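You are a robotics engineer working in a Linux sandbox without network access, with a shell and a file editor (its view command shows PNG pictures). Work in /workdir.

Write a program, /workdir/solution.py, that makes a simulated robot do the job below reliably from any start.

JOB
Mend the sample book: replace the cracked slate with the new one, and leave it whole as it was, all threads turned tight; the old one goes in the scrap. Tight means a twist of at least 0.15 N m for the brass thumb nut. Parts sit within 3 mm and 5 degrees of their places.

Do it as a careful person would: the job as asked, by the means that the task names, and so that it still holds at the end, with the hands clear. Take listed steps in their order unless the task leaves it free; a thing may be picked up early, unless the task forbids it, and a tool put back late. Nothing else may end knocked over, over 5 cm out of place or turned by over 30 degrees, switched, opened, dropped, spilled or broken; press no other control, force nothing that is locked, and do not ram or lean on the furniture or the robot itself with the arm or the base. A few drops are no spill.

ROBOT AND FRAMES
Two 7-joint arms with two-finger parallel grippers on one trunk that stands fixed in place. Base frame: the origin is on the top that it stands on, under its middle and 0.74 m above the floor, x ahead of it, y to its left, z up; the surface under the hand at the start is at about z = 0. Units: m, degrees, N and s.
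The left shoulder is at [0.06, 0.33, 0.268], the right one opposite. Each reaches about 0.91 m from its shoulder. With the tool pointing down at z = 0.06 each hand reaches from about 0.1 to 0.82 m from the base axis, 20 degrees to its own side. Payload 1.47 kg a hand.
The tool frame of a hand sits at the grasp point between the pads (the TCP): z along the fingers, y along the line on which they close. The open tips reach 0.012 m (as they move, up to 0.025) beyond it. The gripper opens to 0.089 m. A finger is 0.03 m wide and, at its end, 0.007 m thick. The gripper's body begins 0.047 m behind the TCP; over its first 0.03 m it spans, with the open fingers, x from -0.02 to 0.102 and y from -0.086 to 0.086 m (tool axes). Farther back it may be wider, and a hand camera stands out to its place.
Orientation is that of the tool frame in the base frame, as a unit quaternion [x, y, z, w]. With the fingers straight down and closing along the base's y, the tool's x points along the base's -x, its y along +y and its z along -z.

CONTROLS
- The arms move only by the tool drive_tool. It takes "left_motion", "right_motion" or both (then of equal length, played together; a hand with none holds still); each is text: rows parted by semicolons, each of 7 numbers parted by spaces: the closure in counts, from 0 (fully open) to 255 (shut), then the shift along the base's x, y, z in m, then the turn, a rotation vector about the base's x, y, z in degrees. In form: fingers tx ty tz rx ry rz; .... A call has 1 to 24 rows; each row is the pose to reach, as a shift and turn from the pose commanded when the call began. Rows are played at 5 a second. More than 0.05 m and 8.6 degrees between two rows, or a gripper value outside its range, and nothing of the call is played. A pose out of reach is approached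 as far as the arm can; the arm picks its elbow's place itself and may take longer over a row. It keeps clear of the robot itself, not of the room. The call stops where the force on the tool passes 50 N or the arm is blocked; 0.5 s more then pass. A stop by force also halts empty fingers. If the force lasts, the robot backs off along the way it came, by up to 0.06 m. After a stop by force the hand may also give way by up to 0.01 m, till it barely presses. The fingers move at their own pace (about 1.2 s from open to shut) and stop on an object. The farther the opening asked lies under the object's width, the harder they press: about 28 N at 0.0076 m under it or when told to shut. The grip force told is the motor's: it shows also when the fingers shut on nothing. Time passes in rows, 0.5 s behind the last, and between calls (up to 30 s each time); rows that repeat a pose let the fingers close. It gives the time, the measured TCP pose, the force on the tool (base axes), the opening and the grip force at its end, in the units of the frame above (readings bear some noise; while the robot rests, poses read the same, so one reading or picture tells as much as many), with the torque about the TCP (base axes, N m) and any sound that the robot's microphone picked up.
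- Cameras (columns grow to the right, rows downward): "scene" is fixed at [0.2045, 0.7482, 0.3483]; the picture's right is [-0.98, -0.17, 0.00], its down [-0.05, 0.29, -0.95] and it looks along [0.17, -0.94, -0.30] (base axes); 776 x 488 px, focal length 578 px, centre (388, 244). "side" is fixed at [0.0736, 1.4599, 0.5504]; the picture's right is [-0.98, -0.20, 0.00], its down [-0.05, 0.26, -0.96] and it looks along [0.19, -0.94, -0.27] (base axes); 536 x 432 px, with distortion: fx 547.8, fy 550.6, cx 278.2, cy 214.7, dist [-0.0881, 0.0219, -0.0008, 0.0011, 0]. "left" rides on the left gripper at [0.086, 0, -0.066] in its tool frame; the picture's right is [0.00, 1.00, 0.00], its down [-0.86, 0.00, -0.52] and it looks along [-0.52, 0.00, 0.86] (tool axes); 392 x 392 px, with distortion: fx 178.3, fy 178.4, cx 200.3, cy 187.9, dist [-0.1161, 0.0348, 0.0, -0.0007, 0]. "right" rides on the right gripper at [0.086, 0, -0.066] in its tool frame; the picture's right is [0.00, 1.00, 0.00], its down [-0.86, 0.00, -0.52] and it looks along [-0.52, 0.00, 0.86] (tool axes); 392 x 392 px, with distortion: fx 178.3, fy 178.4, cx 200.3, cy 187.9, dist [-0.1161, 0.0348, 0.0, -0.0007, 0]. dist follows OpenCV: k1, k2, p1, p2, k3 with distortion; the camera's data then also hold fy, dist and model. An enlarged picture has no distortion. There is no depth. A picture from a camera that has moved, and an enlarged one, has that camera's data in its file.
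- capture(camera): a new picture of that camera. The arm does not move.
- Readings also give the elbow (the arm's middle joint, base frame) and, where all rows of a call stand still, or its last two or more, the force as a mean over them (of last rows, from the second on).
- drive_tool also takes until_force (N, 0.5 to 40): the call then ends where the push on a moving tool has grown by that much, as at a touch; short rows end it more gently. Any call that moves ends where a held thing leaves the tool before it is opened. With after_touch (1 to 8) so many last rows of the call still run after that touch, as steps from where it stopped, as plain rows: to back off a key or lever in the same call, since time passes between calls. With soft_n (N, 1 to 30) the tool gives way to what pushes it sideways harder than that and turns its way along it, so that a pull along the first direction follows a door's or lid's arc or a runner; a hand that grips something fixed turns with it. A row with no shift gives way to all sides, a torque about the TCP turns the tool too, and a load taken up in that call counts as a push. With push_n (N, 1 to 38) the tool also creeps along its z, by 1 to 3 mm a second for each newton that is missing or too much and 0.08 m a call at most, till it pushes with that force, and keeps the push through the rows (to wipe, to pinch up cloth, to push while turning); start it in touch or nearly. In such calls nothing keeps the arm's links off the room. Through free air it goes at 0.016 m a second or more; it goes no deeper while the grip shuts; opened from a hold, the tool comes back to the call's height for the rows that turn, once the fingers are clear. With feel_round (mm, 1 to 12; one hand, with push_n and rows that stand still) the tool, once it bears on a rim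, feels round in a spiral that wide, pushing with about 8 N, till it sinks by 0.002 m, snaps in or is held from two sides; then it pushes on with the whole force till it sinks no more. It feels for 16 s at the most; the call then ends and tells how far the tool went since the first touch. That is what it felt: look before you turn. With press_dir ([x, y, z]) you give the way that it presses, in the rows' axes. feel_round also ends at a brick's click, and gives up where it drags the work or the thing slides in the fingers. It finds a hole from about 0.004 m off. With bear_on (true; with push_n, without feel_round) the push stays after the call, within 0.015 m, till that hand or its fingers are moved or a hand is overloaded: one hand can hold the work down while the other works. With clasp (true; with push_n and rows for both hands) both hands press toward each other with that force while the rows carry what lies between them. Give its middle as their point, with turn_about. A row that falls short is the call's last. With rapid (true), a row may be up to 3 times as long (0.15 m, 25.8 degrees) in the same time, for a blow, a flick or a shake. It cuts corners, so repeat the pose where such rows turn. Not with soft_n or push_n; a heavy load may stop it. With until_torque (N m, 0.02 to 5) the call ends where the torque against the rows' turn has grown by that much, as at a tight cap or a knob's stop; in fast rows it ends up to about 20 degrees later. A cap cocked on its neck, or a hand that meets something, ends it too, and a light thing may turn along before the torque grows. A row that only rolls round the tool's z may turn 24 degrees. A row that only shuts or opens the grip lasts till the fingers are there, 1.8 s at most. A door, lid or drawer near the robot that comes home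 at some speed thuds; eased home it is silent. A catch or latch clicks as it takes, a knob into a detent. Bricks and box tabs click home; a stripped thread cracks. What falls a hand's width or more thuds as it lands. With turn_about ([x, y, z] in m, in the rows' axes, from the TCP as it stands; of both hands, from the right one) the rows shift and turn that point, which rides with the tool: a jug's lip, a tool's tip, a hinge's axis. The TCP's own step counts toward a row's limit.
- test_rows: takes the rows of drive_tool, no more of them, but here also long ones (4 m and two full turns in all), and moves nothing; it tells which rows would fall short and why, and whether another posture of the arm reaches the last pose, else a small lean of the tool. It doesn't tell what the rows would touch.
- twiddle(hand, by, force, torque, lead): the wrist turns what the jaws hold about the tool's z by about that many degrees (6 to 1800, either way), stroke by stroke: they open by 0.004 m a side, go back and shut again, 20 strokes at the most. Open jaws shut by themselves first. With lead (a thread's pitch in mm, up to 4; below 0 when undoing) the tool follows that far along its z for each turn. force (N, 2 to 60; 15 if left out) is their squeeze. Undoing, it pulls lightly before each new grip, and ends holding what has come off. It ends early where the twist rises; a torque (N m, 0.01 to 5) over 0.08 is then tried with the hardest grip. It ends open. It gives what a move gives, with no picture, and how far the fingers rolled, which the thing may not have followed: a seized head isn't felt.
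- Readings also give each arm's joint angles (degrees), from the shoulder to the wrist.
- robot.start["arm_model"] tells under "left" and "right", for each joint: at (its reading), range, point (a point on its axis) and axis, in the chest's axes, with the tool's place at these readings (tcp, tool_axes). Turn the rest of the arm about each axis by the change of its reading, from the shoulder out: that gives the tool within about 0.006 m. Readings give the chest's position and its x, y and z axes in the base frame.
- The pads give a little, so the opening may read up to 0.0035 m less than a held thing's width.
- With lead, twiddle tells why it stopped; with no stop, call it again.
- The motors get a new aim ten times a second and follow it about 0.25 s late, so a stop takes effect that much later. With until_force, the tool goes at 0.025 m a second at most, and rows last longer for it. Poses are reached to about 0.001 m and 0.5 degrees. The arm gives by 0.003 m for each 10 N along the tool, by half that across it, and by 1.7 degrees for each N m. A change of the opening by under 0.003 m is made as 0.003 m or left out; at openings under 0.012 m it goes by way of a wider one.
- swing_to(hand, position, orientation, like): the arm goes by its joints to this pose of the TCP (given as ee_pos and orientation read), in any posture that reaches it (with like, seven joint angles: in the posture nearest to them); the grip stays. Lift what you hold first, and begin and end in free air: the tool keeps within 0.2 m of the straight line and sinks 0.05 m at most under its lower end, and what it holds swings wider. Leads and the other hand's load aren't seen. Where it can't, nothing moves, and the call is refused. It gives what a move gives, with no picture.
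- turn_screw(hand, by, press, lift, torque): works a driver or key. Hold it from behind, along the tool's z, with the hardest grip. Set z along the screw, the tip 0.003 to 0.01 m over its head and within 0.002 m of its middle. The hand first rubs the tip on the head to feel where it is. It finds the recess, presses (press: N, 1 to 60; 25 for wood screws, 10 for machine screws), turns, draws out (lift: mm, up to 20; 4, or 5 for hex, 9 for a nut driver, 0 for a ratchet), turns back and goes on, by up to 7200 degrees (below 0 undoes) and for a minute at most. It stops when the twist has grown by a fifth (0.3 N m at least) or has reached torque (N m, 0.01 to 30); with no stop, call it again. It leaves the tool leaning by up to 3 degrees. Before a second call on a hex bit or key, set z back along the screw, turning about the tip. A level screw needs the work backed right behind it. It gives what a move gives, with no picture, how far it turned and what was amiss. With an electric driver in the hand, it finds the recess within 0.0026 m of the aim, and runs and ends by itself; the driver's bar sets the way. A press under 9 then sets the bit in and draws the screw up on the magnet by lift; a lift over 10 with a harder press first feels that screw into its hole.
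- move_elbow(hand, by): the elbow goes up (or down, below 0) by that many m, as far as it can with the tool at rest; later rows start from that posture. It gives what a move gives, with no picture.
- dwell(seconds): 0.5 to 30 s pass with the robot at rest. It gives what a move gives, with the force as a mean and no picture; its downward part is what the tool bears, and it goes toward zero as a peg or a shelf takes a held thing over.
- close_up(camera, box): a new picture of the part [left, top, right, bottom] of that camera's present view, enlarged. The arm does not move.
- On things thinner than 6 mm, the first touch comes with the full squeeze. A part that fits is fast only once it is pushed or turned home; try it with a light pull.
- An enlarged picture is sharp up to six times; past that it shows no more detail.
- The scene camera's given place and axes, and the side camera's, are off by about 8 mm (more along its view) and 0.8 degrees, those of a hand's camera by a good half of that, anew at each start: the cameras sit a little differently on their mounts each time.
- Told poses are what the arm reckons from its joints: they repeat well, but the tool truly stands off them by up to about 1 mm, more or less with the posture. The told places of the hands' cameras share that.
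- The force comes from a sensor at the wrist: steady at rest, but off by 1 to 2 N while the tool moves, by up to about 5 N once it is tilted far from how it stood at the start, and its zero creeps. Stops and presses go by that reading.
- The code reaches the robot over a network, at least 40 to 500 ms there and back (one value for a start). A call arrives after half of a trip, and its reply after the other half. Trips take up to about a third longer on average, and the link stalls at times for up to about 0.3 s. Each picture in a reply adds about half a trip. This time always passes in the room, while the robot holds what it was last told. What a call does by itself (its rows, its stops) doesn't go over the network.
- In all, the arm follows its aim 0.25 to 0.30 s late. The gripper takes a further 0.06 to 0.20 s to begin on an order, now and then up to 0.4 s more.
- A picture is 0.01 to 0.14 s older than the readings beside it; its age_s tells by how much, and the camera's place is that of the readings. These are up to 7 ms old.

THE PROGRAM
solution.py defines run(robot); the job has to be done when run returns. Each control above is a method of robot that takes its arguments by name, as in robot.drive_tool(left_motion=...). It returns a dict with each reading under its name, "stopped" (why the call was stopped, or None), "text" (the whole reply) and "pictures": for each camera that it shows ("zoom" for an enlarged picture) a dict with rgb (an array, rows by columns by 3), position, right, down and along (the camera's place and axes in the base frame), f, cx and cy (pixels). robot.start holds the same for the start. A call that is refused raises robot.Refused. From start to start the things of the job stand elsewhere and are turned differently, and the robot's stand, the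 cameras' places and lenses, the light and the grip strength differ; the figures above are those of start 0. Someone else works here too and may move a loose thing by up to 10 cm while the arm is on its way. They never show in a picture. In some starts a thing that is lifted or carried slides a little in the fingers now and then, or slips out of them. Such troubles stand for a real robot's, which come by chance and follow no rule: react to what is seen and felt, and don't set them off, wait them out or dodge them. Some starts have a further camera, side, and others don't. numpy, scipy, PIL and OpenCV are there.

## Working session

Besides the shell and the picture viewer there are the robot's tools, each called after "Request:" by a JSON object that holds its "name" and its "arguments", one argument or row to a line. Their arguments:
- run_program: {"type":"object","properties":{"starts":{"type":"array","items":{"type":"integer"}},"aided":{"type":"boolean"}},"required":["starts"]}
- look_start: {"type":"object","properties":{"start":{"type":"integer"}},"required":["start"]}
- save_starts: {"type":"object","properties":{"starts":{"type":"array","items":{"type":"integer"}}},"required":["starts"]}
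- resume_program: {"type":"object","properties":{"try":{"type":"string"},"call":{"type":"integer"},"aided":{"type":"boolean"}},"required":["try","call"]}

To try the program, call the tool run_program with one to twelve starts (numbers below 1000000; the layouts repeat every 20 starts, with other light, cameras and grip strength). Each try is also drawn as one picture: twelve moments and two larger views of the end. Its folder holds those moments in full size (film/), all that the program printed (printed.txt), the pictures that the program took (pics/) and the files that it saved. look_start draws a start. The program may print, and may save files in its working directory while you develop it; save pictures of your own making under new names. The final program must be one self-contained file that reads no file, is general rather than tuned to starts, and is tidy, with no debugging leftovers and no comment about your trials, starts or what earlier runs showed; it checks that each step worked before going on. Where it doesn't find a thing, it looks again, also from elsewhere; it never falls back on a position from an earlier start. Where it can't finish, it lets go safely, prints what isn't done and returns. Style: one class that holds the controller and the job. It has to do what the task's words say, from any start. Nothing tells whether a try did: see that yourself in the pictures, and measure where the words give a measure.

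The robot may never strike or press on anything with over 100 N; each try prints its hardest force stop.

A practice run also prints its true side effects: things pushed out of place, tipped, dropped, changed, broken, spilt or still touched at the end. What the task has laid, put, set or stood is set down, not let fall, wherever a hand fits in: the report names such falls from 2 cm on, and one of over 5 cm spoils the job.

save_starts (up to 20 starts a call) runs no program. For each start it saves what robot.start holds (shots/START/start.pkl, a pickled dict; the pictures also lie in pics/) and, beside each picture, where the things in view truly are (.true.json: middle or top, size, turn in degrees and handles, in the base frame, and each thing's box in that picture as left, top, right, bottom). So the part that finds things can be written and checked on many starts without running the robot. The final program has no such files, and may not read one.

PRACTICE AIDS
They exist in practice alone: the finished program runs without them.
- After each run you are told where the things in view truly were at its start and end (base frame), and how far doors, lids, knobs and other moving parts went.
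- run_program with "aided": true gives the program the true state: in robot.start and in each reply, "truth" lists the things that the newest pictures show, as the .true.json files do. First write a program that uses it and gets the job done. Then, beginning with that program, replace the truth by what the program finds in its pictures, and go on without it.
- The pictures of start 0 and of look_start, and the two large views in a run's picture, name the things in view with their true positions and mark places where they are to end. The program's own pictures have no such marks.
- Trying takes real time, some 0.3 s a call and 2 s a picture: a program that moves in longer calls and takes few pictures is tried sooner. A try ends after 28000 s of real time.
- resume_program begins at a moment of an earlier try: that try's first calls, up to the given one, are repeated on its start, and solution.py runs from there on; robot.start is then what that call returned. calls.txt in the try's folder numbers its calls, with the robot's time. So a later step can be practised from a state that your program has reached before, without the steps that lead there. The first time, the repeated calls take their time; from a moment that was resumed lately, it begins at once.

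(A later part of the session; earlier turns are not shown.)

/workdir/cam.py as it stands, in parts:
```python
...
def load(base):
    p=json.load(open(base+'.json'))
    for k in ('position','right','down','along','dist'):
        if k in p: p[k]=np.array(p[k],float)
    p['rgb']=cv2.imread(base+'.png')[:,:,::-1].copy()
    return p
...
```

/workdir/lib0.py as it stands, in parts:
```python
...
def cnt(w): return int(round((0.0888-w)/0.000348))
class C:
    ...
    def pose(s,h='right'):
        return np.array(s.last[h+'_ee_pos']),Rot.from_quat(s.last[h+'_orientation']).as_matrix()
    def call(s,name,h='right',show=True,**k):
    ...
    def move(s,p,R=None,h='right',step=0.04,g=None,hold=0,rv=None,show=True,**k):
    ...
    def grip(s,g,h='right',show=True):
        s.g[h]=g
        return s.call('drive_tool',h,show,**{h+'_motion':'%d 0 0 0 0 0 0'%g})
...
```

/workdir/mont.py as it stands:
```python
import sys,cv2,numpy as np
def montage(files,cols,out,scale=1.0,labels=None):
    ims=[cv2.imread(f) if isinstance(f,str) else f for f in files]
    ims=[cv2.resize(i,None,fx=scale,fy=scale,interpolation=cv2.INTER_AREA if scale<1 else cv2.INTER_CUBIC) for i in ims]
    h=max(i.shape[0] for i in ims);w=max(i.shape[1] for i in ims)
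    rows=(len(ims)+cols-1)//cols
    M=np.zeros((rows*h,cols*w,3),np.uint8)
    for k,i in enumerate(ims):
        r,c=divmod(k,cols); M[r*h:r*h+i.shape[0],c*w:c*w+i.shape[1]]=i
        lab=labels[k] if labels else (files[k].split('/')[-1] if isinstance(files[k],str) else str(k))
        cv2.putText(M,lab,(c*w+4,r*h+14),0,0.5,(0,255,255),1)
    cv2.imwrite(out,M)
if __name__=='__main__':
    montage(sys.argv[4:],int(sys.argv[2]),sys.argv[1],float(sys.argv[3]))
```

Request:
{"name": "run_program", "arguments": {
  "starts": [18,8,4,9,13,14],
  "aided": true
}}

```text
start 18: the program ran to its end; ended at 49 s after 31 calls; force stops 0; side effects: none; picture: runs/014_start18/film.png
truly, at the start (base frame, m): sample book back middle [0.217, -0.287, 0.039], turned -81.0 degrees; cork sample middle [0.217, -0.287, 0.021], turned -81.0 degrees; brick sample middle [0.217, -0.287, 0.031], turned -81.0 degrees; new slate middle [0.323, -0.214, 0.005], turned -85.0 degrees; oak sample middle [0.217, -0.287, 0.051], turned -81.0 degrees; sample book cover middle [0.216, -0.287, 0.061], turned -81.0 degrees; brass thumb nut middle [0.207, -0.228, 0.073], turned -81.0 degrees; cracked slate middle [0.217, -0.287, 0.041], turned -81.0 degrees; scrap top [0.318, 0.097, 0.004], turned -93.0 degrees; sample book leaflet middle [0.567, -0.097, 0.133], turned -92.0 degrees; scrap tray middle [0.318, 0.097, 0.013], turned -93.0 degrees
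truly, at the end (base frame, m): sample book back middle [0.217, -0.287, 0.039], turned -81.0 degrees; cork sample middle [0.217, -0.287, 0.021], turned -81.0 degrees; brick sample middle [0.217, -0.287, 0.031], turned -81.0 degrees; new slate middle [0.323, -0.214, 0.005], turned -85.0 degrees; oak sample middle [0.217, -0.287, 0.051], turned -81.0 degrees; sample book cover middle [0.216, -0.287, 0.061], turned -81.0 degrees; brass thumb nut middle [0.207, -0.228, 0.073], turned -81.0 degrees; cracked slate middle [0.217, -0.287, 0.041], turned -81.0 degrees; scrap top [0.318, 0.097, 0.004], turned -93.0 degrees; sample book leaflet middle [0.567, -0.097, 0.133], turned -92.0 degrees; scrap tray middle [0.318, 0.097, 0.013], turned -93.0 degrees
swing 11.1 [0.4198, -0.4004, 0.4401] yaw 0.11 tilt -0.11 -0.23 F [0.1, -0.3, 0.1] M [0.06, 0.01, 0.0] w 0.0888 0.0 q [-12, -17, 1, 100, 0, 98, -12] 
drive 36.1 [0.2069, -0.2276, 0.1144] yaw 98.92 tilt -0.07 -0.09 F [0.0, -0.2, -0.1] M [0.05, 0.0, 0.01] w 0.0888 0.0 q [27, -63, 11, 180, 11, 64, -72] 
drive 41.5 [0.218, -0.2862, 0.0652] yaw 99.08 tilt 0.07 0.09 F [-0.1, -0.5, 0.0] M [0.07, -0.01, 0.01] w 0.0659 0.0 q [62, -115, -79, 181, -78, 115, -36] 
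drive 47.3 [0.3228, -0.2136, 0.0254] yaw 94.94 tilt 0.16 0.01 F [0.2, -0.3, 0.0] M [0.05, 0.03, 0.0] w 0.0659 0.1 q [100, -76, -89, 158, -84, 77, -17] 
r 0.2874456470360962 elbow [0.1608, -0.6, 0.3421]

start 8: the program ran to its end; ended at 57 s after 32 calls; force stops 0; side effects: none; picture: runs/014_start8/film.png
truly, at the start (base frame, m): sample book back middle [0.343, -0.161, 0.039], turned -45.0 degrees; cork sample middle [0.343, -0.161, 0.021], turned -45.0 degrees; brick sample middle [0.343, -0.161, 0.031], turned -45.0 degrees; new slate middle [0.204, -0.405, 0.005], turned 64.0 degrees; oak sample middle [0.343, -0.161, 0.051], turned -45.0 degrees; sample book cover middle [0.343, -0.161, 0.061], turned -45.0 degrees; brass thumb nut middle [0.301, -0.119, 0.073], turned -45.0 degrees; cracked slate middle [0.343, -0.161, 0.041], turned -45.0 degrees; scrap top [0.285, 0.159, 0.004], turned -56.0 degrees; sample book leaflet middle [0.562, -0.258, 0.133], turned -90.0 degrees; scrap tray middle [0.285, 0.159, 0.013], turned -56.0 degrees
truly, at the end (base frame, m): sample book back middle [0.343, -0.161, 0.039], turned -45.0 degrees; cork sample middle [0.343, -0.161, 0.021], turned -45.0 degrees; brick sample middle [0.343, -0.161, 0.031], turned -45.0 degrees; new slate middle [0.204, -0.405, 0.005], turned 64.0 degrees; oak sample middle [0.343, -0.161, 0.051], turned -45.0 degrees; sample book cover middle [0.343, -0.161, 0.061], turned -45.0 degrees; brass thumb nut middle [0.301, -0.119, 0.073], turned -45.0 degrees; cracked slate middle [0.343, -0.161, 0.041], turned -45.0 degrees; scrap top [0.285, 0.159, 0.004], turned -56.0 degrees; sample book leaflet middle [0.562, -0.258, 0.133], turned -90.0 degrees
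swing 11.1 [0.42, -0.3999, 0.4395] yaw 0.11 tilt -0.00 0.11 F [0.2, 0.1, 0.0] M [0.0, 0.03, 0.0] w 0.0887 0.0 q [-12, -18, 1, 100, 0, 98, -11] 
drive 37.2 [0.3006, -0.1191, 0.1153] yaw 134.82 tilt 0.19 -0.45 F [0.0, -0.2, 0.0] M [0.05, 0.0, 0.0] w 0.0887 0.0 q [16, -20, 26, 156, 13, 44, -104] 
drive 42.5 [0.343, -0.1609, 0.0656] yaw 134.82 tilt 0.23 -0.34 F [-0.1, -0.3, 0.2] M [0.05, 0.0, 0.01] w 0.066 0.1 q [10, -9, 21, 157, 6, 32, -108] 
drive 54.8 [0.2055, -0.4058, 0.0628] yaw -116.15 tilt -0.19 -0.12 F [0.1, -0.4, -0.1] M [0.06, 0.02, 0.0] w 0.066 0.0 q [18, -115, -80, 181, -79, 115, 136] {'right hand out of reach, approached as far as the arm can': 'row 6 (row 6: joint 2, 4 at its end (1 is at the shoulder); short by 0.018 m and 0.0 degrees)'}
SHORT [0.204, -0.405, 0.026] -116.0 ['row 6 (row 6: joint 2, 4 at its end (1 is at the shoulder); short by 0.018 m and 0.0 degrees)']
r 0.1623607095328177 elbow [-0.1781, -0.4641, 0.15]

start 4: the program ran to its end; ended at 50 s after 31 calls; force stops 0; side effects: none; picture: runs/014_start4/film.png
truly, at the start (base frame, m): sample book back middle [0.193, -0.188, 0.039], turned -93.0 degrees; cork sample middle [0.193, -0.188, 0.021], turned -93.0 degrees; brick sample middle [0.193, -0.188, 0.031], turned -93.0 degrees; new slate middle [0.345, -0.288, 0.005], turned -110.0 degrees; oak sample middle [0.193, -0.188, 0.051], turned -93.0 degrees; sample book cover middle [0.193, -0.188, 0.061], turned -93.0 degrees; brass thumb nut middle [0.196, -0.128, 0.073], turned -93.0 degrees; cracked slate middle [0.193, -0.188, 0.041], turned -93.0 degrees; scrap top [0.326, 0.061, 0.004], turned -103.0 degrees; scrap tray middle [0.326, 0.061, 0.013], turned -103.0 degrees; sample book leaflet middle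 [0.609, -0.197, 0.133], turned -77.0 degrees
truly, at the end (base frame, m): sample book back middle [0.193, -0.188, 0.039], turned -93.0 degrees; cork sample middle [0.193, -0.188, 0.021], turned -93.0 degrees; brick sample middle [0.193, -0.188, 0.031], turned -93.0 degrees; new slate middle [0.345, -0.288, 0.005], turned -110.0 degrees; oak sample middle [0.193, -0.188, 0.051], turned -93.0 degrees; sample book cover middle [0.193, -0.188, 0.061], turned -93.0 degrees; brass thumb nut middle [0.196, -0.128, 0.073], turned -93.0 degrees; cracked slate middle [0.193, -0.188, 0.041], turned -93.0 degrees; scrap top [0.326, 0.061, 0.004], turned -103.0 degrees; sample book leaflet middle [0.609, -0.197, 0.133], turned -77.0 degrees; scrap tray middle [0.326, 0.061, 0.013], turned -103.0 degrees
swing 10.1 [0.4196, -0.3998, 0.4402] yaw 0.00 tilt 0.00 0.00 F [0.0, 0.1, -0.2] M [-0.02, -0.02, -0.01] w 0.0888 0.0 q [-13, -18, 1, 100, 0, 98, -11] 
drive 35.6 [0.1959, -0.1282, 0.1149] yaw 87.08 tilt -0.09 -0.24 F [0.0, -0.1, -0.2] M [0.01, 0.01, -0.02] w 0.0888 0.1 q [27, -44, 33, 168, 28, 54, -52] 
drive 42.1 [0.1933, -0.1883, 0.0649] yaw 86.92 tilt -0.16 0.00 F [0.2, 0.2, 0.1] M [-0.03, 0.02, -0.01] w 0.066 0.1 q [95, -78, -69, 177, -68, 79, 4] 
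drive 48.3 [0.3456, -0.2884, 0.0255] yaw 69.73 tilt 0.07 -0.09 F [0.3, 0.1, 0.0] M [-0.03, 0.03, -0.01] w 0.066 0.1 q [85, -85, -89, 158, -87, 86, -7] 
r 0.28807811440649217 elbow [0.0857, -0.625, 0.294]

start 9: the program ran to its end; ended at 53 s after 31 calls; force stops 0; side effects: none; picture: runs/014_start9/film.png
truly, at the start (base frame, m): sample book back middle [0.171, -0.083, 0.039], turned -103.0 degrees; cork sample middle [0.171, -0.083, 0.021], turned -103.0 degrees; brick sample middle [0.171, -0.083, 0.031], turned -103.0 degrees; new slate middle [0.361, -0.035, 0.005], turned 179.0 degrees; oak sample middle [0.171, -0.083, 0.051], turned -103.0 degrees; sample book cover middle [0.171, -0.083, 0.061], turned -103.0 degrees; brass thumb nut middle [0.184, -0.024, 0.073], turned -103.0 degrees; cracked slate middle [0.171, -0.083, 0.041], turned -103.0 degrees; scrap top [0.222, 0.202, 0.004], turned -75.0 degrees; sample book leaflet middle [0.599, -0.127, 0.133], turned -88.0 degrees; scrap tray middle [0.222, 0.202, 0.013], turned -75.0 degrees
truly, at the end (base frame, m): sample book back middle [0.171, -0.083, 0.039], turned -103.0 degrees; cork sample middle [0.171, -0.083, 0.021], turned -103.0 degrees; brick sample middle [0.171, -0.083, 0.031], turned -103.0 degrees; new slate middle [0.361, -0.035, 0.005], turned 179.0 degrees; oak sample middle [0.171, -0.083, 0.051], turned -103.0 degrees; sample book cover middle [0.171, -0.083, 0.061], turned -103.0 degrees; brass thumb nut middle [0.184, -0.024, 0.073], turned -103.0 degrees; cracked slate middle [0.171, -0.083, 0.041], turned -103.0 degrees; scrap top [0.222, 0.202, 0.004], turned -75.0 degrees; sample book leaflet middle [0.599, -0.127, 0.133], turned -88.0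 degrees; scrap tray middle [0.222, 0.202, 0.013], turned -75.0 degrees
swing 10.8 [0.4199, -0.3999, 0.4396] yaw 0.11 tilt 0.00 -0.23 F [0.1, 0.1, -0.2] M [-0.01, 0.0, 0.0] w 0.0888 0.1 q [-11, -18, 0, 100, 0, 98, -11] 
drive 37.8 [0.1842, -0.0246, 0.1151] yaw 76.93 tilt 0.02 0.16 F [0.0, 0.0, -0.3] M [-0.02, 0.0, -0.01] w 0.0888 0.1 q [21, -24, 49, 154, 25, 46, -28] 
drive 43.3 [0.1709, -0.083, 0.0652] yaw 76.93 tilt -0.07 0.09 F [0.0, 0.1, 0.1] M [-0.01, 0.0, 0.0] w 0.0659 0.0 q [26, -27, 47, 167, 33, 37, -34] 
drive 50.8 [0.3606, -0.0349, 0.0265] yaw -0.92 tilt -0.11 0.00 F [0.1, 0.2, -0.1] M [-0.01, 0.02, 0.0] w 0.0659 0.0 q [-7, 21, 49, 138, -31, 32, 68] 
r 0.42145699662005853 elbow [0.2022, -0.3079, 0.5291]

start 13: the program ran to its end; ended at 54 s after 31 calls; force stops 1, the hardest at 50 N; side effects: none; picture: runs/014_start13/film.png
truly, at the start (base frame, m): sample book back middle [0.356, -0.184, 0.039], turned -78.0 degrees; cork sample middle [0.356, -0.184, 0.021], turned -78.0 degrees; brick sample middle [0.356, -0.184, 0.031], turned -78.0 degrees; new slate middle [0.42, -0.467, 0.005], turned -73.0 degrees; oak sample middle [0.356, -0.184, 0.051], turned -78.0 degrees; sample book cover middle [0.356, -0.184, 0.061], turned -78.0 degrees; brass thumb nut middle [0.344, -0.125, 0.073], turned -78.0 degrees; cracked slate middle [0.356, -0.184, 0.041], turned -78.0 degrees; scrap top [0.178, 0.078, 0.004], turned -72.0 degrees; sample book leaflet middle [0.571, -0.039, 0.133], turned -43.0 degrees
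truly, at the end (base frame, m): sample book back middle [0.356, -0.184, 0.039], turned -78.0 degrees; cork sample middle [0.356, -0.184, 0.021], turned -78.0 degrees; brick sample middle [0.356, -0.184, 0.031], turned -78.0 degrees; new slate middle [0.42, -0.467, 0.005], turned -73.0 degrees; oak sample middle [0.356, -0.184, 0.051], turned -78.0 degrees; sample book cover middle [0.356, -0.184, 0.061], turned -78.0 degrees; brass thumb nut middle [0.344, -0.125, 0.073], turned -78.0 degrees; cracked slate middle [0.356, -0.184, 0.041], turned -78.0 degrees; scrap top [0.178, 0.078, 0.004], turned -72.0 degrees
swing 10.6 [0.4201, -0.3999, 0.4407] yaw -0.00 tilt 0.23 -0.11 F [0.0, -0.1, -0.2] M [0.01, -0.01, 0.0] w 0.0889 0.0 q [-12, -18, 0, 100, 0, 98, -11] {'stops so far': '1, the hardest at 50 N'}
drive 37.4 [0.3438, -0.1251, 0.1139] yaw 101.93 tilt -0.23 -0.11 F [0.1, 0.1, -0.3] M [-0.01, -0.01, 0.0] w 0.0889 0.0 q [7, -14, 30, 150, 10, 42, -74] {'stops so far': '1, the hardest at 50 N'}
drive 42.6 [0.3561, -0.184, 0.0641] yaw 101.93 tilt -0.16 -0.02 F [-0.3, 0.0, -0.4] M [0.0, -0.04, 0.0] w 0.0661 0.0 q [4, -8, 24, 157, 6, 31, -80] {'stops so far': '1, the hardest at 50 N'}
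drive 52.4 [0.4194, -0.4671, 0.025] yaw -72.76 tilt -0.37 0.27 F [0.0, 0.1, 0.0] M [-0.02, 0.0, 0.0] w 0.0661 0.1 q [-44, 9, 22, 146, -8, 26, 57] {'stops so far': '1, the hardest at 50 N'}
r 0.38518696758846865 elbow [0.1419, -0.382, 0.5491]

start 14: the program ran to its end; ended at 49 s after 31 calls; force stops 0; side effects: none; picture: runs/014_start14/film.png
truly, at the start (base frame, m): sample book back middle [0.236, -0.135, 0.039], turned -150.0 degrees; cork sample middle [0.236, -0.135, 0.021], turned -150.0 degrees; brick sample middle [0.236, -0.135, 0.031], turned -150.0 degrees; new slate middle [0.211, -0.318, 0.005], turned -43.0 degrees; oak sample middle [0.236, -0.135, 0.051], turned -150.0 degrees; sample book cover middle [0.236, -0.135, 0.061], turned -150.0 degrees; brass thumb nut middle [0.288, -0.106, 0.073], turned -150.0 degrees; cracked slate middle [0.236, -0.135, 0.041], turned -150.0 degrees; scrap top [0.307, 0.133, 0.004], turned -106.0 degrees; sample book leaflet middle [0.58, 0.014, 0.133], turned -104.0 degrees; scrap tray middle [0.307, 0.133, 0.013], turned -106.0 degrees
truly, at the end (base frame, m): sample book back middle [0.236, -0.135, 0.039], turned -150.0 degrees; cork sample middle [0.236, -0.135, 0.021], turned -150.0 degrees; brick sample middle [0.236, -0.135, 0.031], turned -150.0 degrees; new slate middle [0.211, -0.318, 0.005], turned -43.0 degrees; oak sample middle [0.236, -0.135, 0.051], turned -150.0 degrees; sample book cover middle [0.236, -0.135, 0.061], turned -150.0 degrees; brass thumb nut middle [0.288, -0.106, 0.073], turned -150.0 degrees; cracked slate middle [0.236, -0.135, 0.041], turned -150.0 degrees; scrap top [0.307, 0.133, 0.004], turned -106.0 degrees
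swing 10.4 [0.4201, -0.4003, 0.4401] yaw -0.11 tilt -0.23 -0.11 F [-0.3, 0.2, 0.3] M [-0.04, -0.05, 0.01] w 0.0889 0.0 q [-9, -17, -1, 99, 0, 98, -11] 
drive 35.0 [0.2877, -0.1058, 0.115] yaw 30.27 tilt 0.11 0.03 F [-0.4, 0.3, 0.1] M [-0.06, -0.05, 0.02] w 0.0889 0.0 q [9, -23, 37, 156, 19, 44, 0] 
drive 40.0 [0.2361, -0.1341, 0.0647] yaw 30.27 tilt 0.22 0.06 F [-0.2, -0.1, 0.1] M [0.0, -0.03, 0.01] w 0.0659 0.1 q [17, -26, 38, 169, 28, 36, -2] 
drive 47.0 [0.2132, -0.3172, 0.0802] yaw -42.96 tilt 0.23 0.28 F [-0.3, 0.3, 0.1] M [-0.07, -0.04, 0.02] w 0.0659 0.1 q [53, -116, -70, 181, -70, 116, 97] {'right hand out of reach, approached as far as the arm can': 'row 5 (row 5: joint 2, 4 at its end (1 is at the shoulder); short by 0.019 m and 0.0 degrees)'}
SHORT [0.211, -0.318, 0.026] -43.0 ['row 5 (row 5: joint 2, 4 at its end (1 is at the shoulder); short by 0.019 m and 0.0 degrees)']
r 0.1514760707174569 elbow [-0.065, -0.576, 0.1569]
```

```bash
cd /workdir; head -7 runs/014_start13/calls.txt; ls runs/014_start13/film | tr '\n' ' '; python3 mont.py v/a.png 2 1 runs/014_start13/film/0[1-2]_*.png shots/13/pics/000_side.png shots/13/pics/000_left.png;  python3 mont.py v/b.png 6 0.83 $(for s in 18 13; do ls runs/014_start$s/pics/*_{right,zoom}.png | sort | sed -n '2,7p'; done)
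```

```text
1 0.9 s drive_tool
2 2.4 s drive_tool
3 6.3 s drive_tool
4 10.6 s swing_to
5 11.6 s drive_tool
6 12.9 s drive_tool
7 13.2 s capture
00_0s.png 01_6s.png 02_12s.png 03_12s.png 04_19s.png 05_27s.png 06_33s.png 07_39s.png 08_44s.png 09_44s.png 10_50s.png 11_54s.png 
```

View /workdir/v/a.png

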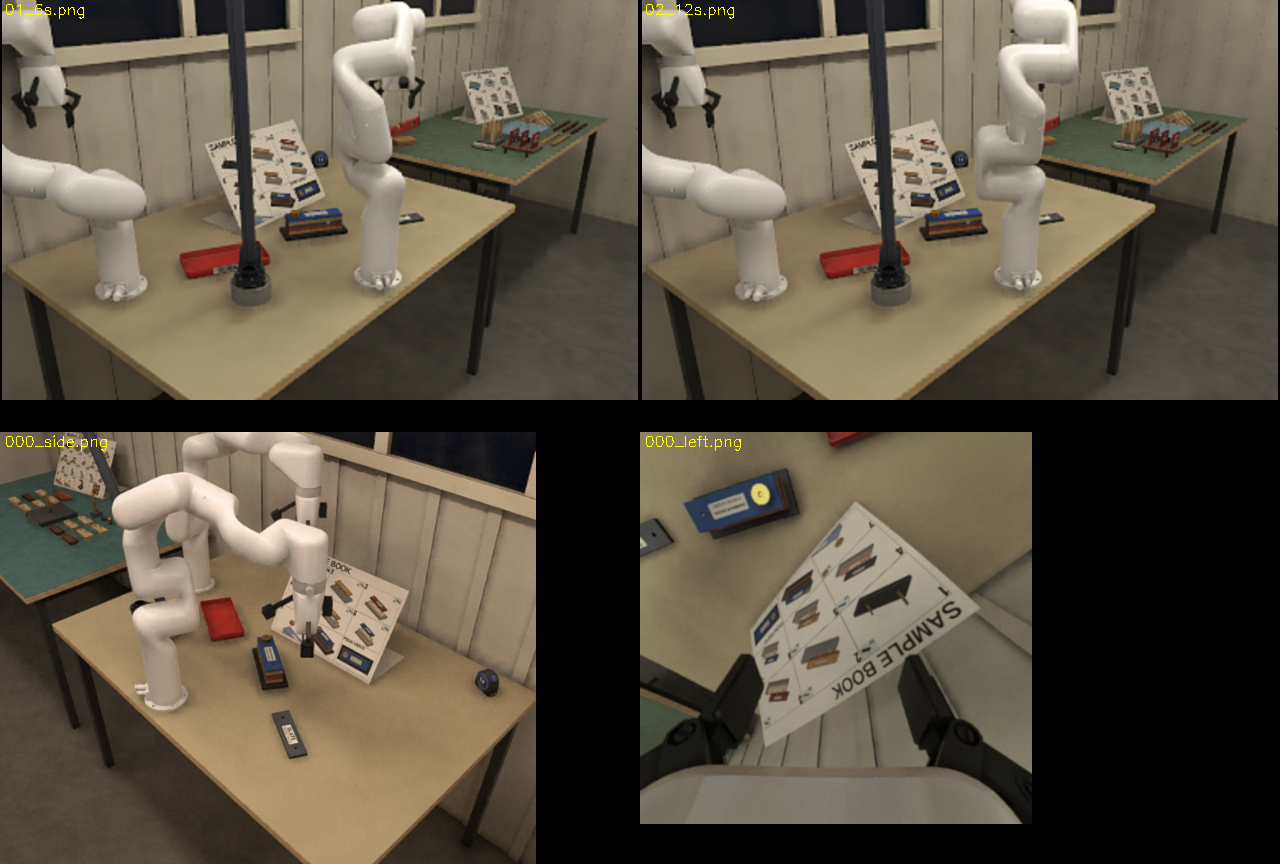

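View /workdir/v/b.png

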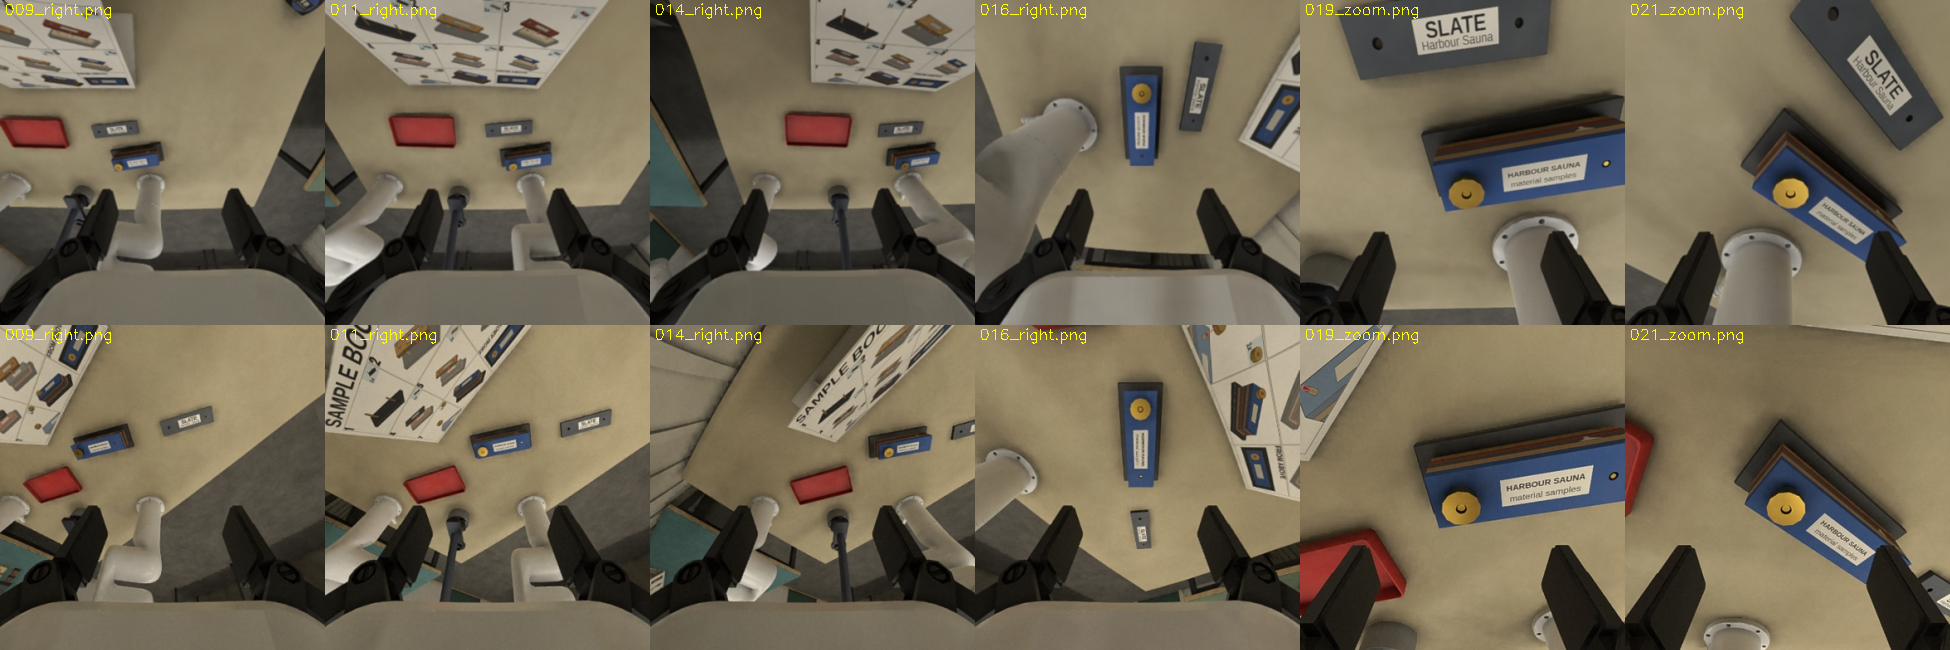

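```bash
cd /workdir; cat > kin.py <<'E'
import pickle,numpy as np,math
from scipy.spatial.transform import Rotation as Rot
from scipy.optimize import least_squares
np.set_printoptions(precision=3,suppress=True,linewidth=200)
st=pickle.load(open('shots/0/start.pkl','rb'))
m=st['arm_model']['right']; chest=np.array(st['chest position'])
def rod(a,t):
    K=np.array([[0,-a[2],a[1]],[a[2],0,-a[0]],[-a[1],a[0],0]]); return np.eye(3)+math.sin(t)*K+(1-math.cos(t))*K@K
AX=[np.array(a)/np.linalg.norm(a) for a in m['axis']]; PT=np.array(m['point'])
def fk(q):
    R=np.eye(3); t=np.zeros(3); pts=[]
    for a,p,d in zip(AX,PT,np.radians(np.array(q)-m['at'])):
        pts.append(R@p+t+chest); Q=rod(a,d); t=R@(p-Q@p)+t; R=R@Q
    return R@np.array(m['tcp'])+t+chest, R@np.array(m['tool_axes']).T, np.array(pts)
def down(yaw,pitch=0.0):
    a=math.radians(yaw)
    return np.array([[math.cos(a),math.sin(a),0],[math.sin(a),-math.cos(a),0],[0,0,-1.0]])@Rot.from_euler('y',pitch,degrees=True).as_matrix()
lo,hi=np.array(m['range']).T
def ik(p,R,q0,w=1e-5):
    def f(q):
        P,Q,_=fk(q); return np.r_[(P-p),0.2*Rot.from_matrix(Q@R.T).as_rotvec(),w*(q-q0)]
    r=least_squares(f,np.clip(q0,lo+1,hi-1),bounds=(lo,hi)); return r.x,np.linalg.norm(r.fun[:6])
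if __name__=='__main__':
    print(fk([18,-115,-80,181,-79,115,136])[0], fk([-15,-21,6,179,6,22,8])[0])
    for r in (0.12,0.15,0.18,0.22,0.3,0.4,0.5,0.55,0.6):
      for z in (0.025,0.15):
        for q5 in (165,130):
            q,e=ik(np.array([0.06+r,-0.33,z]),down(90),np.array([0,0,0,140,q5,-30,90.]))
            print(r,z,q.round(0),'%.4f'%e,fk(q)[2][3],end=' | ')
        print()
E
python3 kin.py
cat lib0.py > solution.py; cat >> solution.py <<'E'
def run(robot):
    c=C(robot)
    for h in ('left','right'):
        p=c.pose(h)[0]; c.move([p[0],p[1],0.38],h=h,show=False)
    c.call('swing_to',h='left',hand='left',position=[0.26,0.36,0.52],orientation=[float(x) for x in Rot.from_matrix(down(0)).as_quat()],like=[0,-40,0,90,0,110,0])
    c.call('swing_to',hand='right',position=[0.30,-0.33,0.3],orientation=[float(x) for x in Rot.from_matrix(down(64)).as_quat()],like=[0,-20,0,130,0,70,-60])
    r=robot.test_rows(right_motion='0 -0.096 -0.075 -0.275 0 0 0'); print(r['text'])
    c.call('swing_to',hand='right',position=[0.26,-0.36,0.25],orientation=[float(x) for x in Rot.from_matrix(down(64)).as_quat()],like=[0,0,0,140,160,-50,100])
    c.grip(cnt(0.066),show=False)
    for p in ([0.204,-0.405,0.15],[0.204,-0.405,0.08],[0.204,-0.405,0.026],[0.204,-0.405,0.12],[0.3,-0.33,0.12],[0.343,-0.161,0.14],[0.285,0.05,0.14],[0.285,0.159,0.14],[0.285,0.159,0.06]):
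        c.move(p); print(c.last['right_elbow'])
E
```

```text
[ 0.203 -0.408  0.062] [ 0.275 -0.373  0.025]
0.12 0.025 [ 13. -10. -10. 169. 175. -21.  98.] 0.0000 [ 0.064 -0.339  0.565] | 0.12 0.025 [ 13. -10. -10. 169. 175. -21.  98.] 0.0000 [ 0.064 -0.339  0.565] | 
0.12 0.15 [ 12. -36.  -7. 162. 175. -54.  99.] 0.0000 [-0.064 -0.363  0.537] | 0.12 0.15 [ 12. -36.  -7. 162. 175. -54.  99.] 0.0000 [-0.064 -0.363  0.537] | 
0.15 0.025 [ 25.  -5. -23. 163. 175. -21.  97.] 0.0000 [ 0.091 -0.338  0.564] | 0.15 0.025 [ 25.  -5. -23. 163. 175. -21.  97.] 0.0000 [ 0.091 -0.338  0.564] | 
0.15 0.15 [ 12. -28.  -8. 157. 175. -51.  98.] 0.0000 [-0.028 -0.357  0.551] | 0.15 0.15 [ 12. -28.  -8. 157. 175. -51.  98.] 0.0000 [-0.028 -0.357  0.551] | 
0.18 0.025 [-68.   2.  71. 157. 175. -22.  97.] 0.0002 [ 0.116 -0.338  0.56 ] | 0.18 0.025 [-68.   2.  71. 157. 175. -22.  97.] 0.0002 [ 0.116 -0.338  0.56 ] | 
0.18 0.15 [ 14. -21. -11. 151. 175. -50.  97.] 0.0000 [ 0.006 -0.353  0.56 ] | 0.18 0.15 [ 14. -21. -11. 151. 175. -50.  97.] 0.0000 [ 0.006 -0.353  0.56 ] | 
0.22 0.025 [-16.   7.  17. 149. 175. -24.  96.] 0.0000 [ 0.146 -0.338  0.553] | 0.22 0.025 [-16.   7.  17. 149. 175. -24.  96.] 0.0000 [ 0.146 -0.338  0.553] | 
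0.22 0.15 [ 20. -13. -17. 144. 175. -49.  97.] 0.0000 [ 0.048 -0.35   0.565] | 0.22 0.15 [ 20. -13. -17. 144. 175. -49.  97.] 0.0000 [ 0.048 -0.35   0.565] | 
0.3 0.025 [ -7.  18.   8. 133. 175. -30.  95.] 0.0000 [ 0.199 -0.339  0.531] | 0.3 0.025 [-10.  18.  12. 133. 172. -30.  98.] 0.0000 [ 0.199 -0.343  0.531] | 
0.3 0.15 [-57.   4.  60. 128. 175. -50.  96.] 0.0000 [ 0.125 -0.347  0.558] | 0.3 0.15 [102. -23. -88. 130. 152. -55. 122.] 0.0000 [ 0.135 -0.428  0.539] | 
0.4 0.025 [ -4.  32.   6. 109. 175. -39.  95.] 0.0000 [ 0.26  -0.34   0.488] | 0.4 0.025 [-10.  33.  14. 109. 168. -40. 101.] 0.0000 [ 0.26  -0.353  0.487] | 
0.4 0.15 [ -9.  20.  12. 104. 175. -56.  95.] 0.0000 [ 0.209 -0.344  0.525] | 0.4 0.15 [ -9.  20.  12. 104. 175. -56.  95.] 0.0000 [ 0.209 -0.344  0.525] | 
0.5 0.025 [ -3.  50.   5.  78. 175. -53.  94.] 0.0000 [ 0.317 -0.338  0.418] | 0.5 0.025 [ -9.  50.  16.  78. 164. -53. 101.] 0.0000 [ 0.317 -0.356  0.416] | 
0.5 0.15 [ -4.  41.   7.  72. 175. -68.  93.] 0.0000 [ 0.29  -0.339  0.456] | 0.5 0.15 [ -8.  41.  15.  72. 169. -68.  97.] 0.0000 [ 0.29  -0.35   0.455] | 
0.55 0.025 [ -2.  63.   6.  54. 174. -64.  93.] 0.0000 [ 0.345 -0.336  0.354] | 0.55 0.025 [ -7.  64.  19.  54. 161. -65. 100.] 0.0000 [ 0.345 -0.349  0.352] | 
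0.55 0.15 [ -2.  58.   6.  43. 175. -80.  92.] 0.0000 [ 0.335 -0.334  0.381] | 0.55 0.15 [ -6.  58.  20.  43. 163. -81.  97.] 0.0000 [ 0.335 -0.343  0.38 ] | 
0.6 0.025 [-10.  89.  88.  26.  91. -87. 106.] 0.0156 [ 0.357 -0.33   0.272] | 0.6 0.025 [-10.  89.  88.  26.  91. -87. 106.] 0.0156 [ 0.357 -0.33   0.272] | 
0.6 0.15 [-10.  78.  88.  26.  96. -95. 106.] 0.0242 [ 0.351 -0.33   0.329] | 0.6 0.15 [-10.  78.  88.  26.  96. -95. 106.] 0.0242 [ 0.351 -0.33   0.329] | 
```

Request:
{"name": "run_program", "arguments": {
  "starts": [8]
}}

```text
start 8: the program ran to its end; ended at 31 s after 16 calls; force stops 0; side effects: none; picture: runs/015_start8/film.png
truly, at the start (base frame, m): sample book back middle [0.343, -0.161, 0.039], turned -45.0 degrees; cork sample middle [0.343, -0.161, 0.021], turned -45.0 degrees; brick sample middle [0.343, -0.161, 0.031], turned -45.0 degrees; new slate middle [0.204, -0.405, 0.005], turned 64.0 degrees; oak sample middle [0.343, -0.161, 0.051], turned -45.0 degrees; sample book cover middle [0.343, -0.161, 0.061], turned -45.0 degrees; brass thumb nut middle [0.301, -0.119, 0.073], turned -45.0 degrees; cracked slate middle [0.343, -0.161, 0.041], turned -45.0 degrees; scrap top [0.285, 0.159, 0.004], turned -56.0 degrees; sample book leaflet middle [0.562, -0.258, 0.133], turned -90.0 degrees; scrap tray middle [0.285, 0.159, 0.013], turned -56.0 degrees
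truly, at the end (base frame, m): sample book back middle [0.343, -0.161, 0.039], turned -45.0 degrees; cork sample middle [0.343, -0.161, 0.021], turned -45.0 degrees; brick sample middle [0.343, -0.161, 0.031], turned -45.0 degrees; new slate middle [0.204, -0.405, 0.005], turned 64.0 degrees; oak sample middle [0.343, -0.161, 0.051], turned -45.0 degrees; sample book cover middle [0.343, -0.161, 0.061], turned -45.0 degrees; brass thumb nut middle [0.301, -0.119, 0.073], turned -45.0 degrees; cracked slate middle [0.343, -0.161, 0.041], turned -45.0 degrees; scrap top [0.285, 0.159, 0.004], turned -56.0 degrees; sample book leaflet middle [0.562, -0.258, 0.133], turned -90.0 degrees; scrap tray middle [0.285, 0.159, 0.013], turned -56.0 degrees
144, -1, 85, -63] 
right hand would fall short: row 1 (row 1: joint 2, 4 at its end (1 is at the shoulder); short by 0.031 m and 0.0 degrees; no clear posture reaches the last pose from here; it does with the tool turned by [7.0, 13.0, 0.0] degrees about the base axes)
swing 17.1 [0.2599, -0.3599, 0.2496] yaw 64.01 tilt -0.12 0.19 F [0.1, 0.0, 0.0] M [0.01, 0.02, 0.0] w 0.0887 0.0 q [14, -25, -15, 136, 173, -68, 119] 
drive 20.2 [0.2041, -0.4047, 0.1497] yaw 64.01 tilt 0.00 0.00 F [0.0, 0.0, 0.1] M [0.0, 0.0, 0.0] w 0.066 0.1 q [8, -28, -25, 155, 165, -52, 111] 
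[-0.034, -0.3659, 0.5479]
drive 21.4 [0.2038, -0.4048, 0.0805] yaw 64.11 tilt -0.10 -0.06 F [-0.2, 0.1, 0.1] M [-0.01, -0.03, 0.01] w 0.066 0.1 q [10, -17, -30, 160, 166, -36, 109] 
[0.0228, -0.3629, 0.5619]
drive 22.8 [0.2044, -0.4049, 0.0261] yaw 64.11 tilt -0.10 -0.06 F [0.1, -0.2, -0.1] M [0.03, 0.01, 0.01] w 0.066 0.0 q [14, -3, -38, 161, 174, -22, 96] 
[0.0921, -0.3559, 0.5629]
drive 24.1 [0.2035, -0.4047, 0.1202] yaw 64.01 tilt -0.06 0.10 F [0.0, 0.0, 0.1] M [0.01, 0.0, 0.0] w 0.066 0.0 q [9, -25, -27, 158, 165, -45, 111] 
[-0.0161, -0.3661, 0.5539]
drive 25.7 [0.3004, -0.3302, 0.1199] yaw 64.11 tilt -0.25 -0.02 F [0.0, -0.2, 0.1] M [0.03, -0.01, 0.0] w 0.066 0.0 q [32, -6, -29, 142, 176, -43, 122] 
[0.087, -0.344, 0.5639]
drive 27.7 [0.3427, -0.1611, 0.1404] yaw 64.01 tilt -0.26 -0.02 F [-0.1, 0.4, 0.0] M [-0.03, -0.02, 0.01] w 0.066 0.1 q [153, -18, -111, 123, 158, -52, 170] 
[0.1801, -0.3371, 0.5399]
drive 28.9 [0.3257, -0.1002, 0.1408] yaw 64.11 tilt 0.32 -0.07 F [0.1, 0.1, -0.1] M [0.0, 0.01, 0.0] w 0.066 0.0 q [175, -18, -126, 118, 162, -52, 176] {'right hand out of reach, approached as far as the arm can': 'row 2 (row 2: joint 1, 7 at its end (1 is at the shoulder); short by 0.01 m and 0.0 degrees)'}
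[0.183, -0.2968, 0.537]
drive 29.8 [0.3258, -0.0985, 0.1416] yaw 64.11 tilt 0.47 -0.11 F [0.1, -0.1, -0.1] M [0.01, 0.02, 0.0] w 0.066 0.0 q [176, -18, -126, 118, 162, -53, 176] {'right hand out of reach, approached as far as the arm can': 'row 1 (row 1: joint 1, 7 at its end (1 is at the shoulder); short by 0.034 m and 0.0 degrees)'}
[0.183, -0.2968, 0.537]
drive 30.8 [0.3265, -0.0996, 0.1331] yaw 64.11 tilt 0.43 -0.68 F [0.0, -0.1, 0.1] M [0.02, 0.0, 0.0] w 0.066 0.0 q [175, -19, -126, 118, 161, -52, 176] {'right hand out of reach, approached as far as the arm can': 'row 1 (row 1: joint 1, 7 at its end (1 is at the shoulder); short by 0.019 m and 0.0 degrees)'}
[0.1891, -0.298, 0.5339]
```

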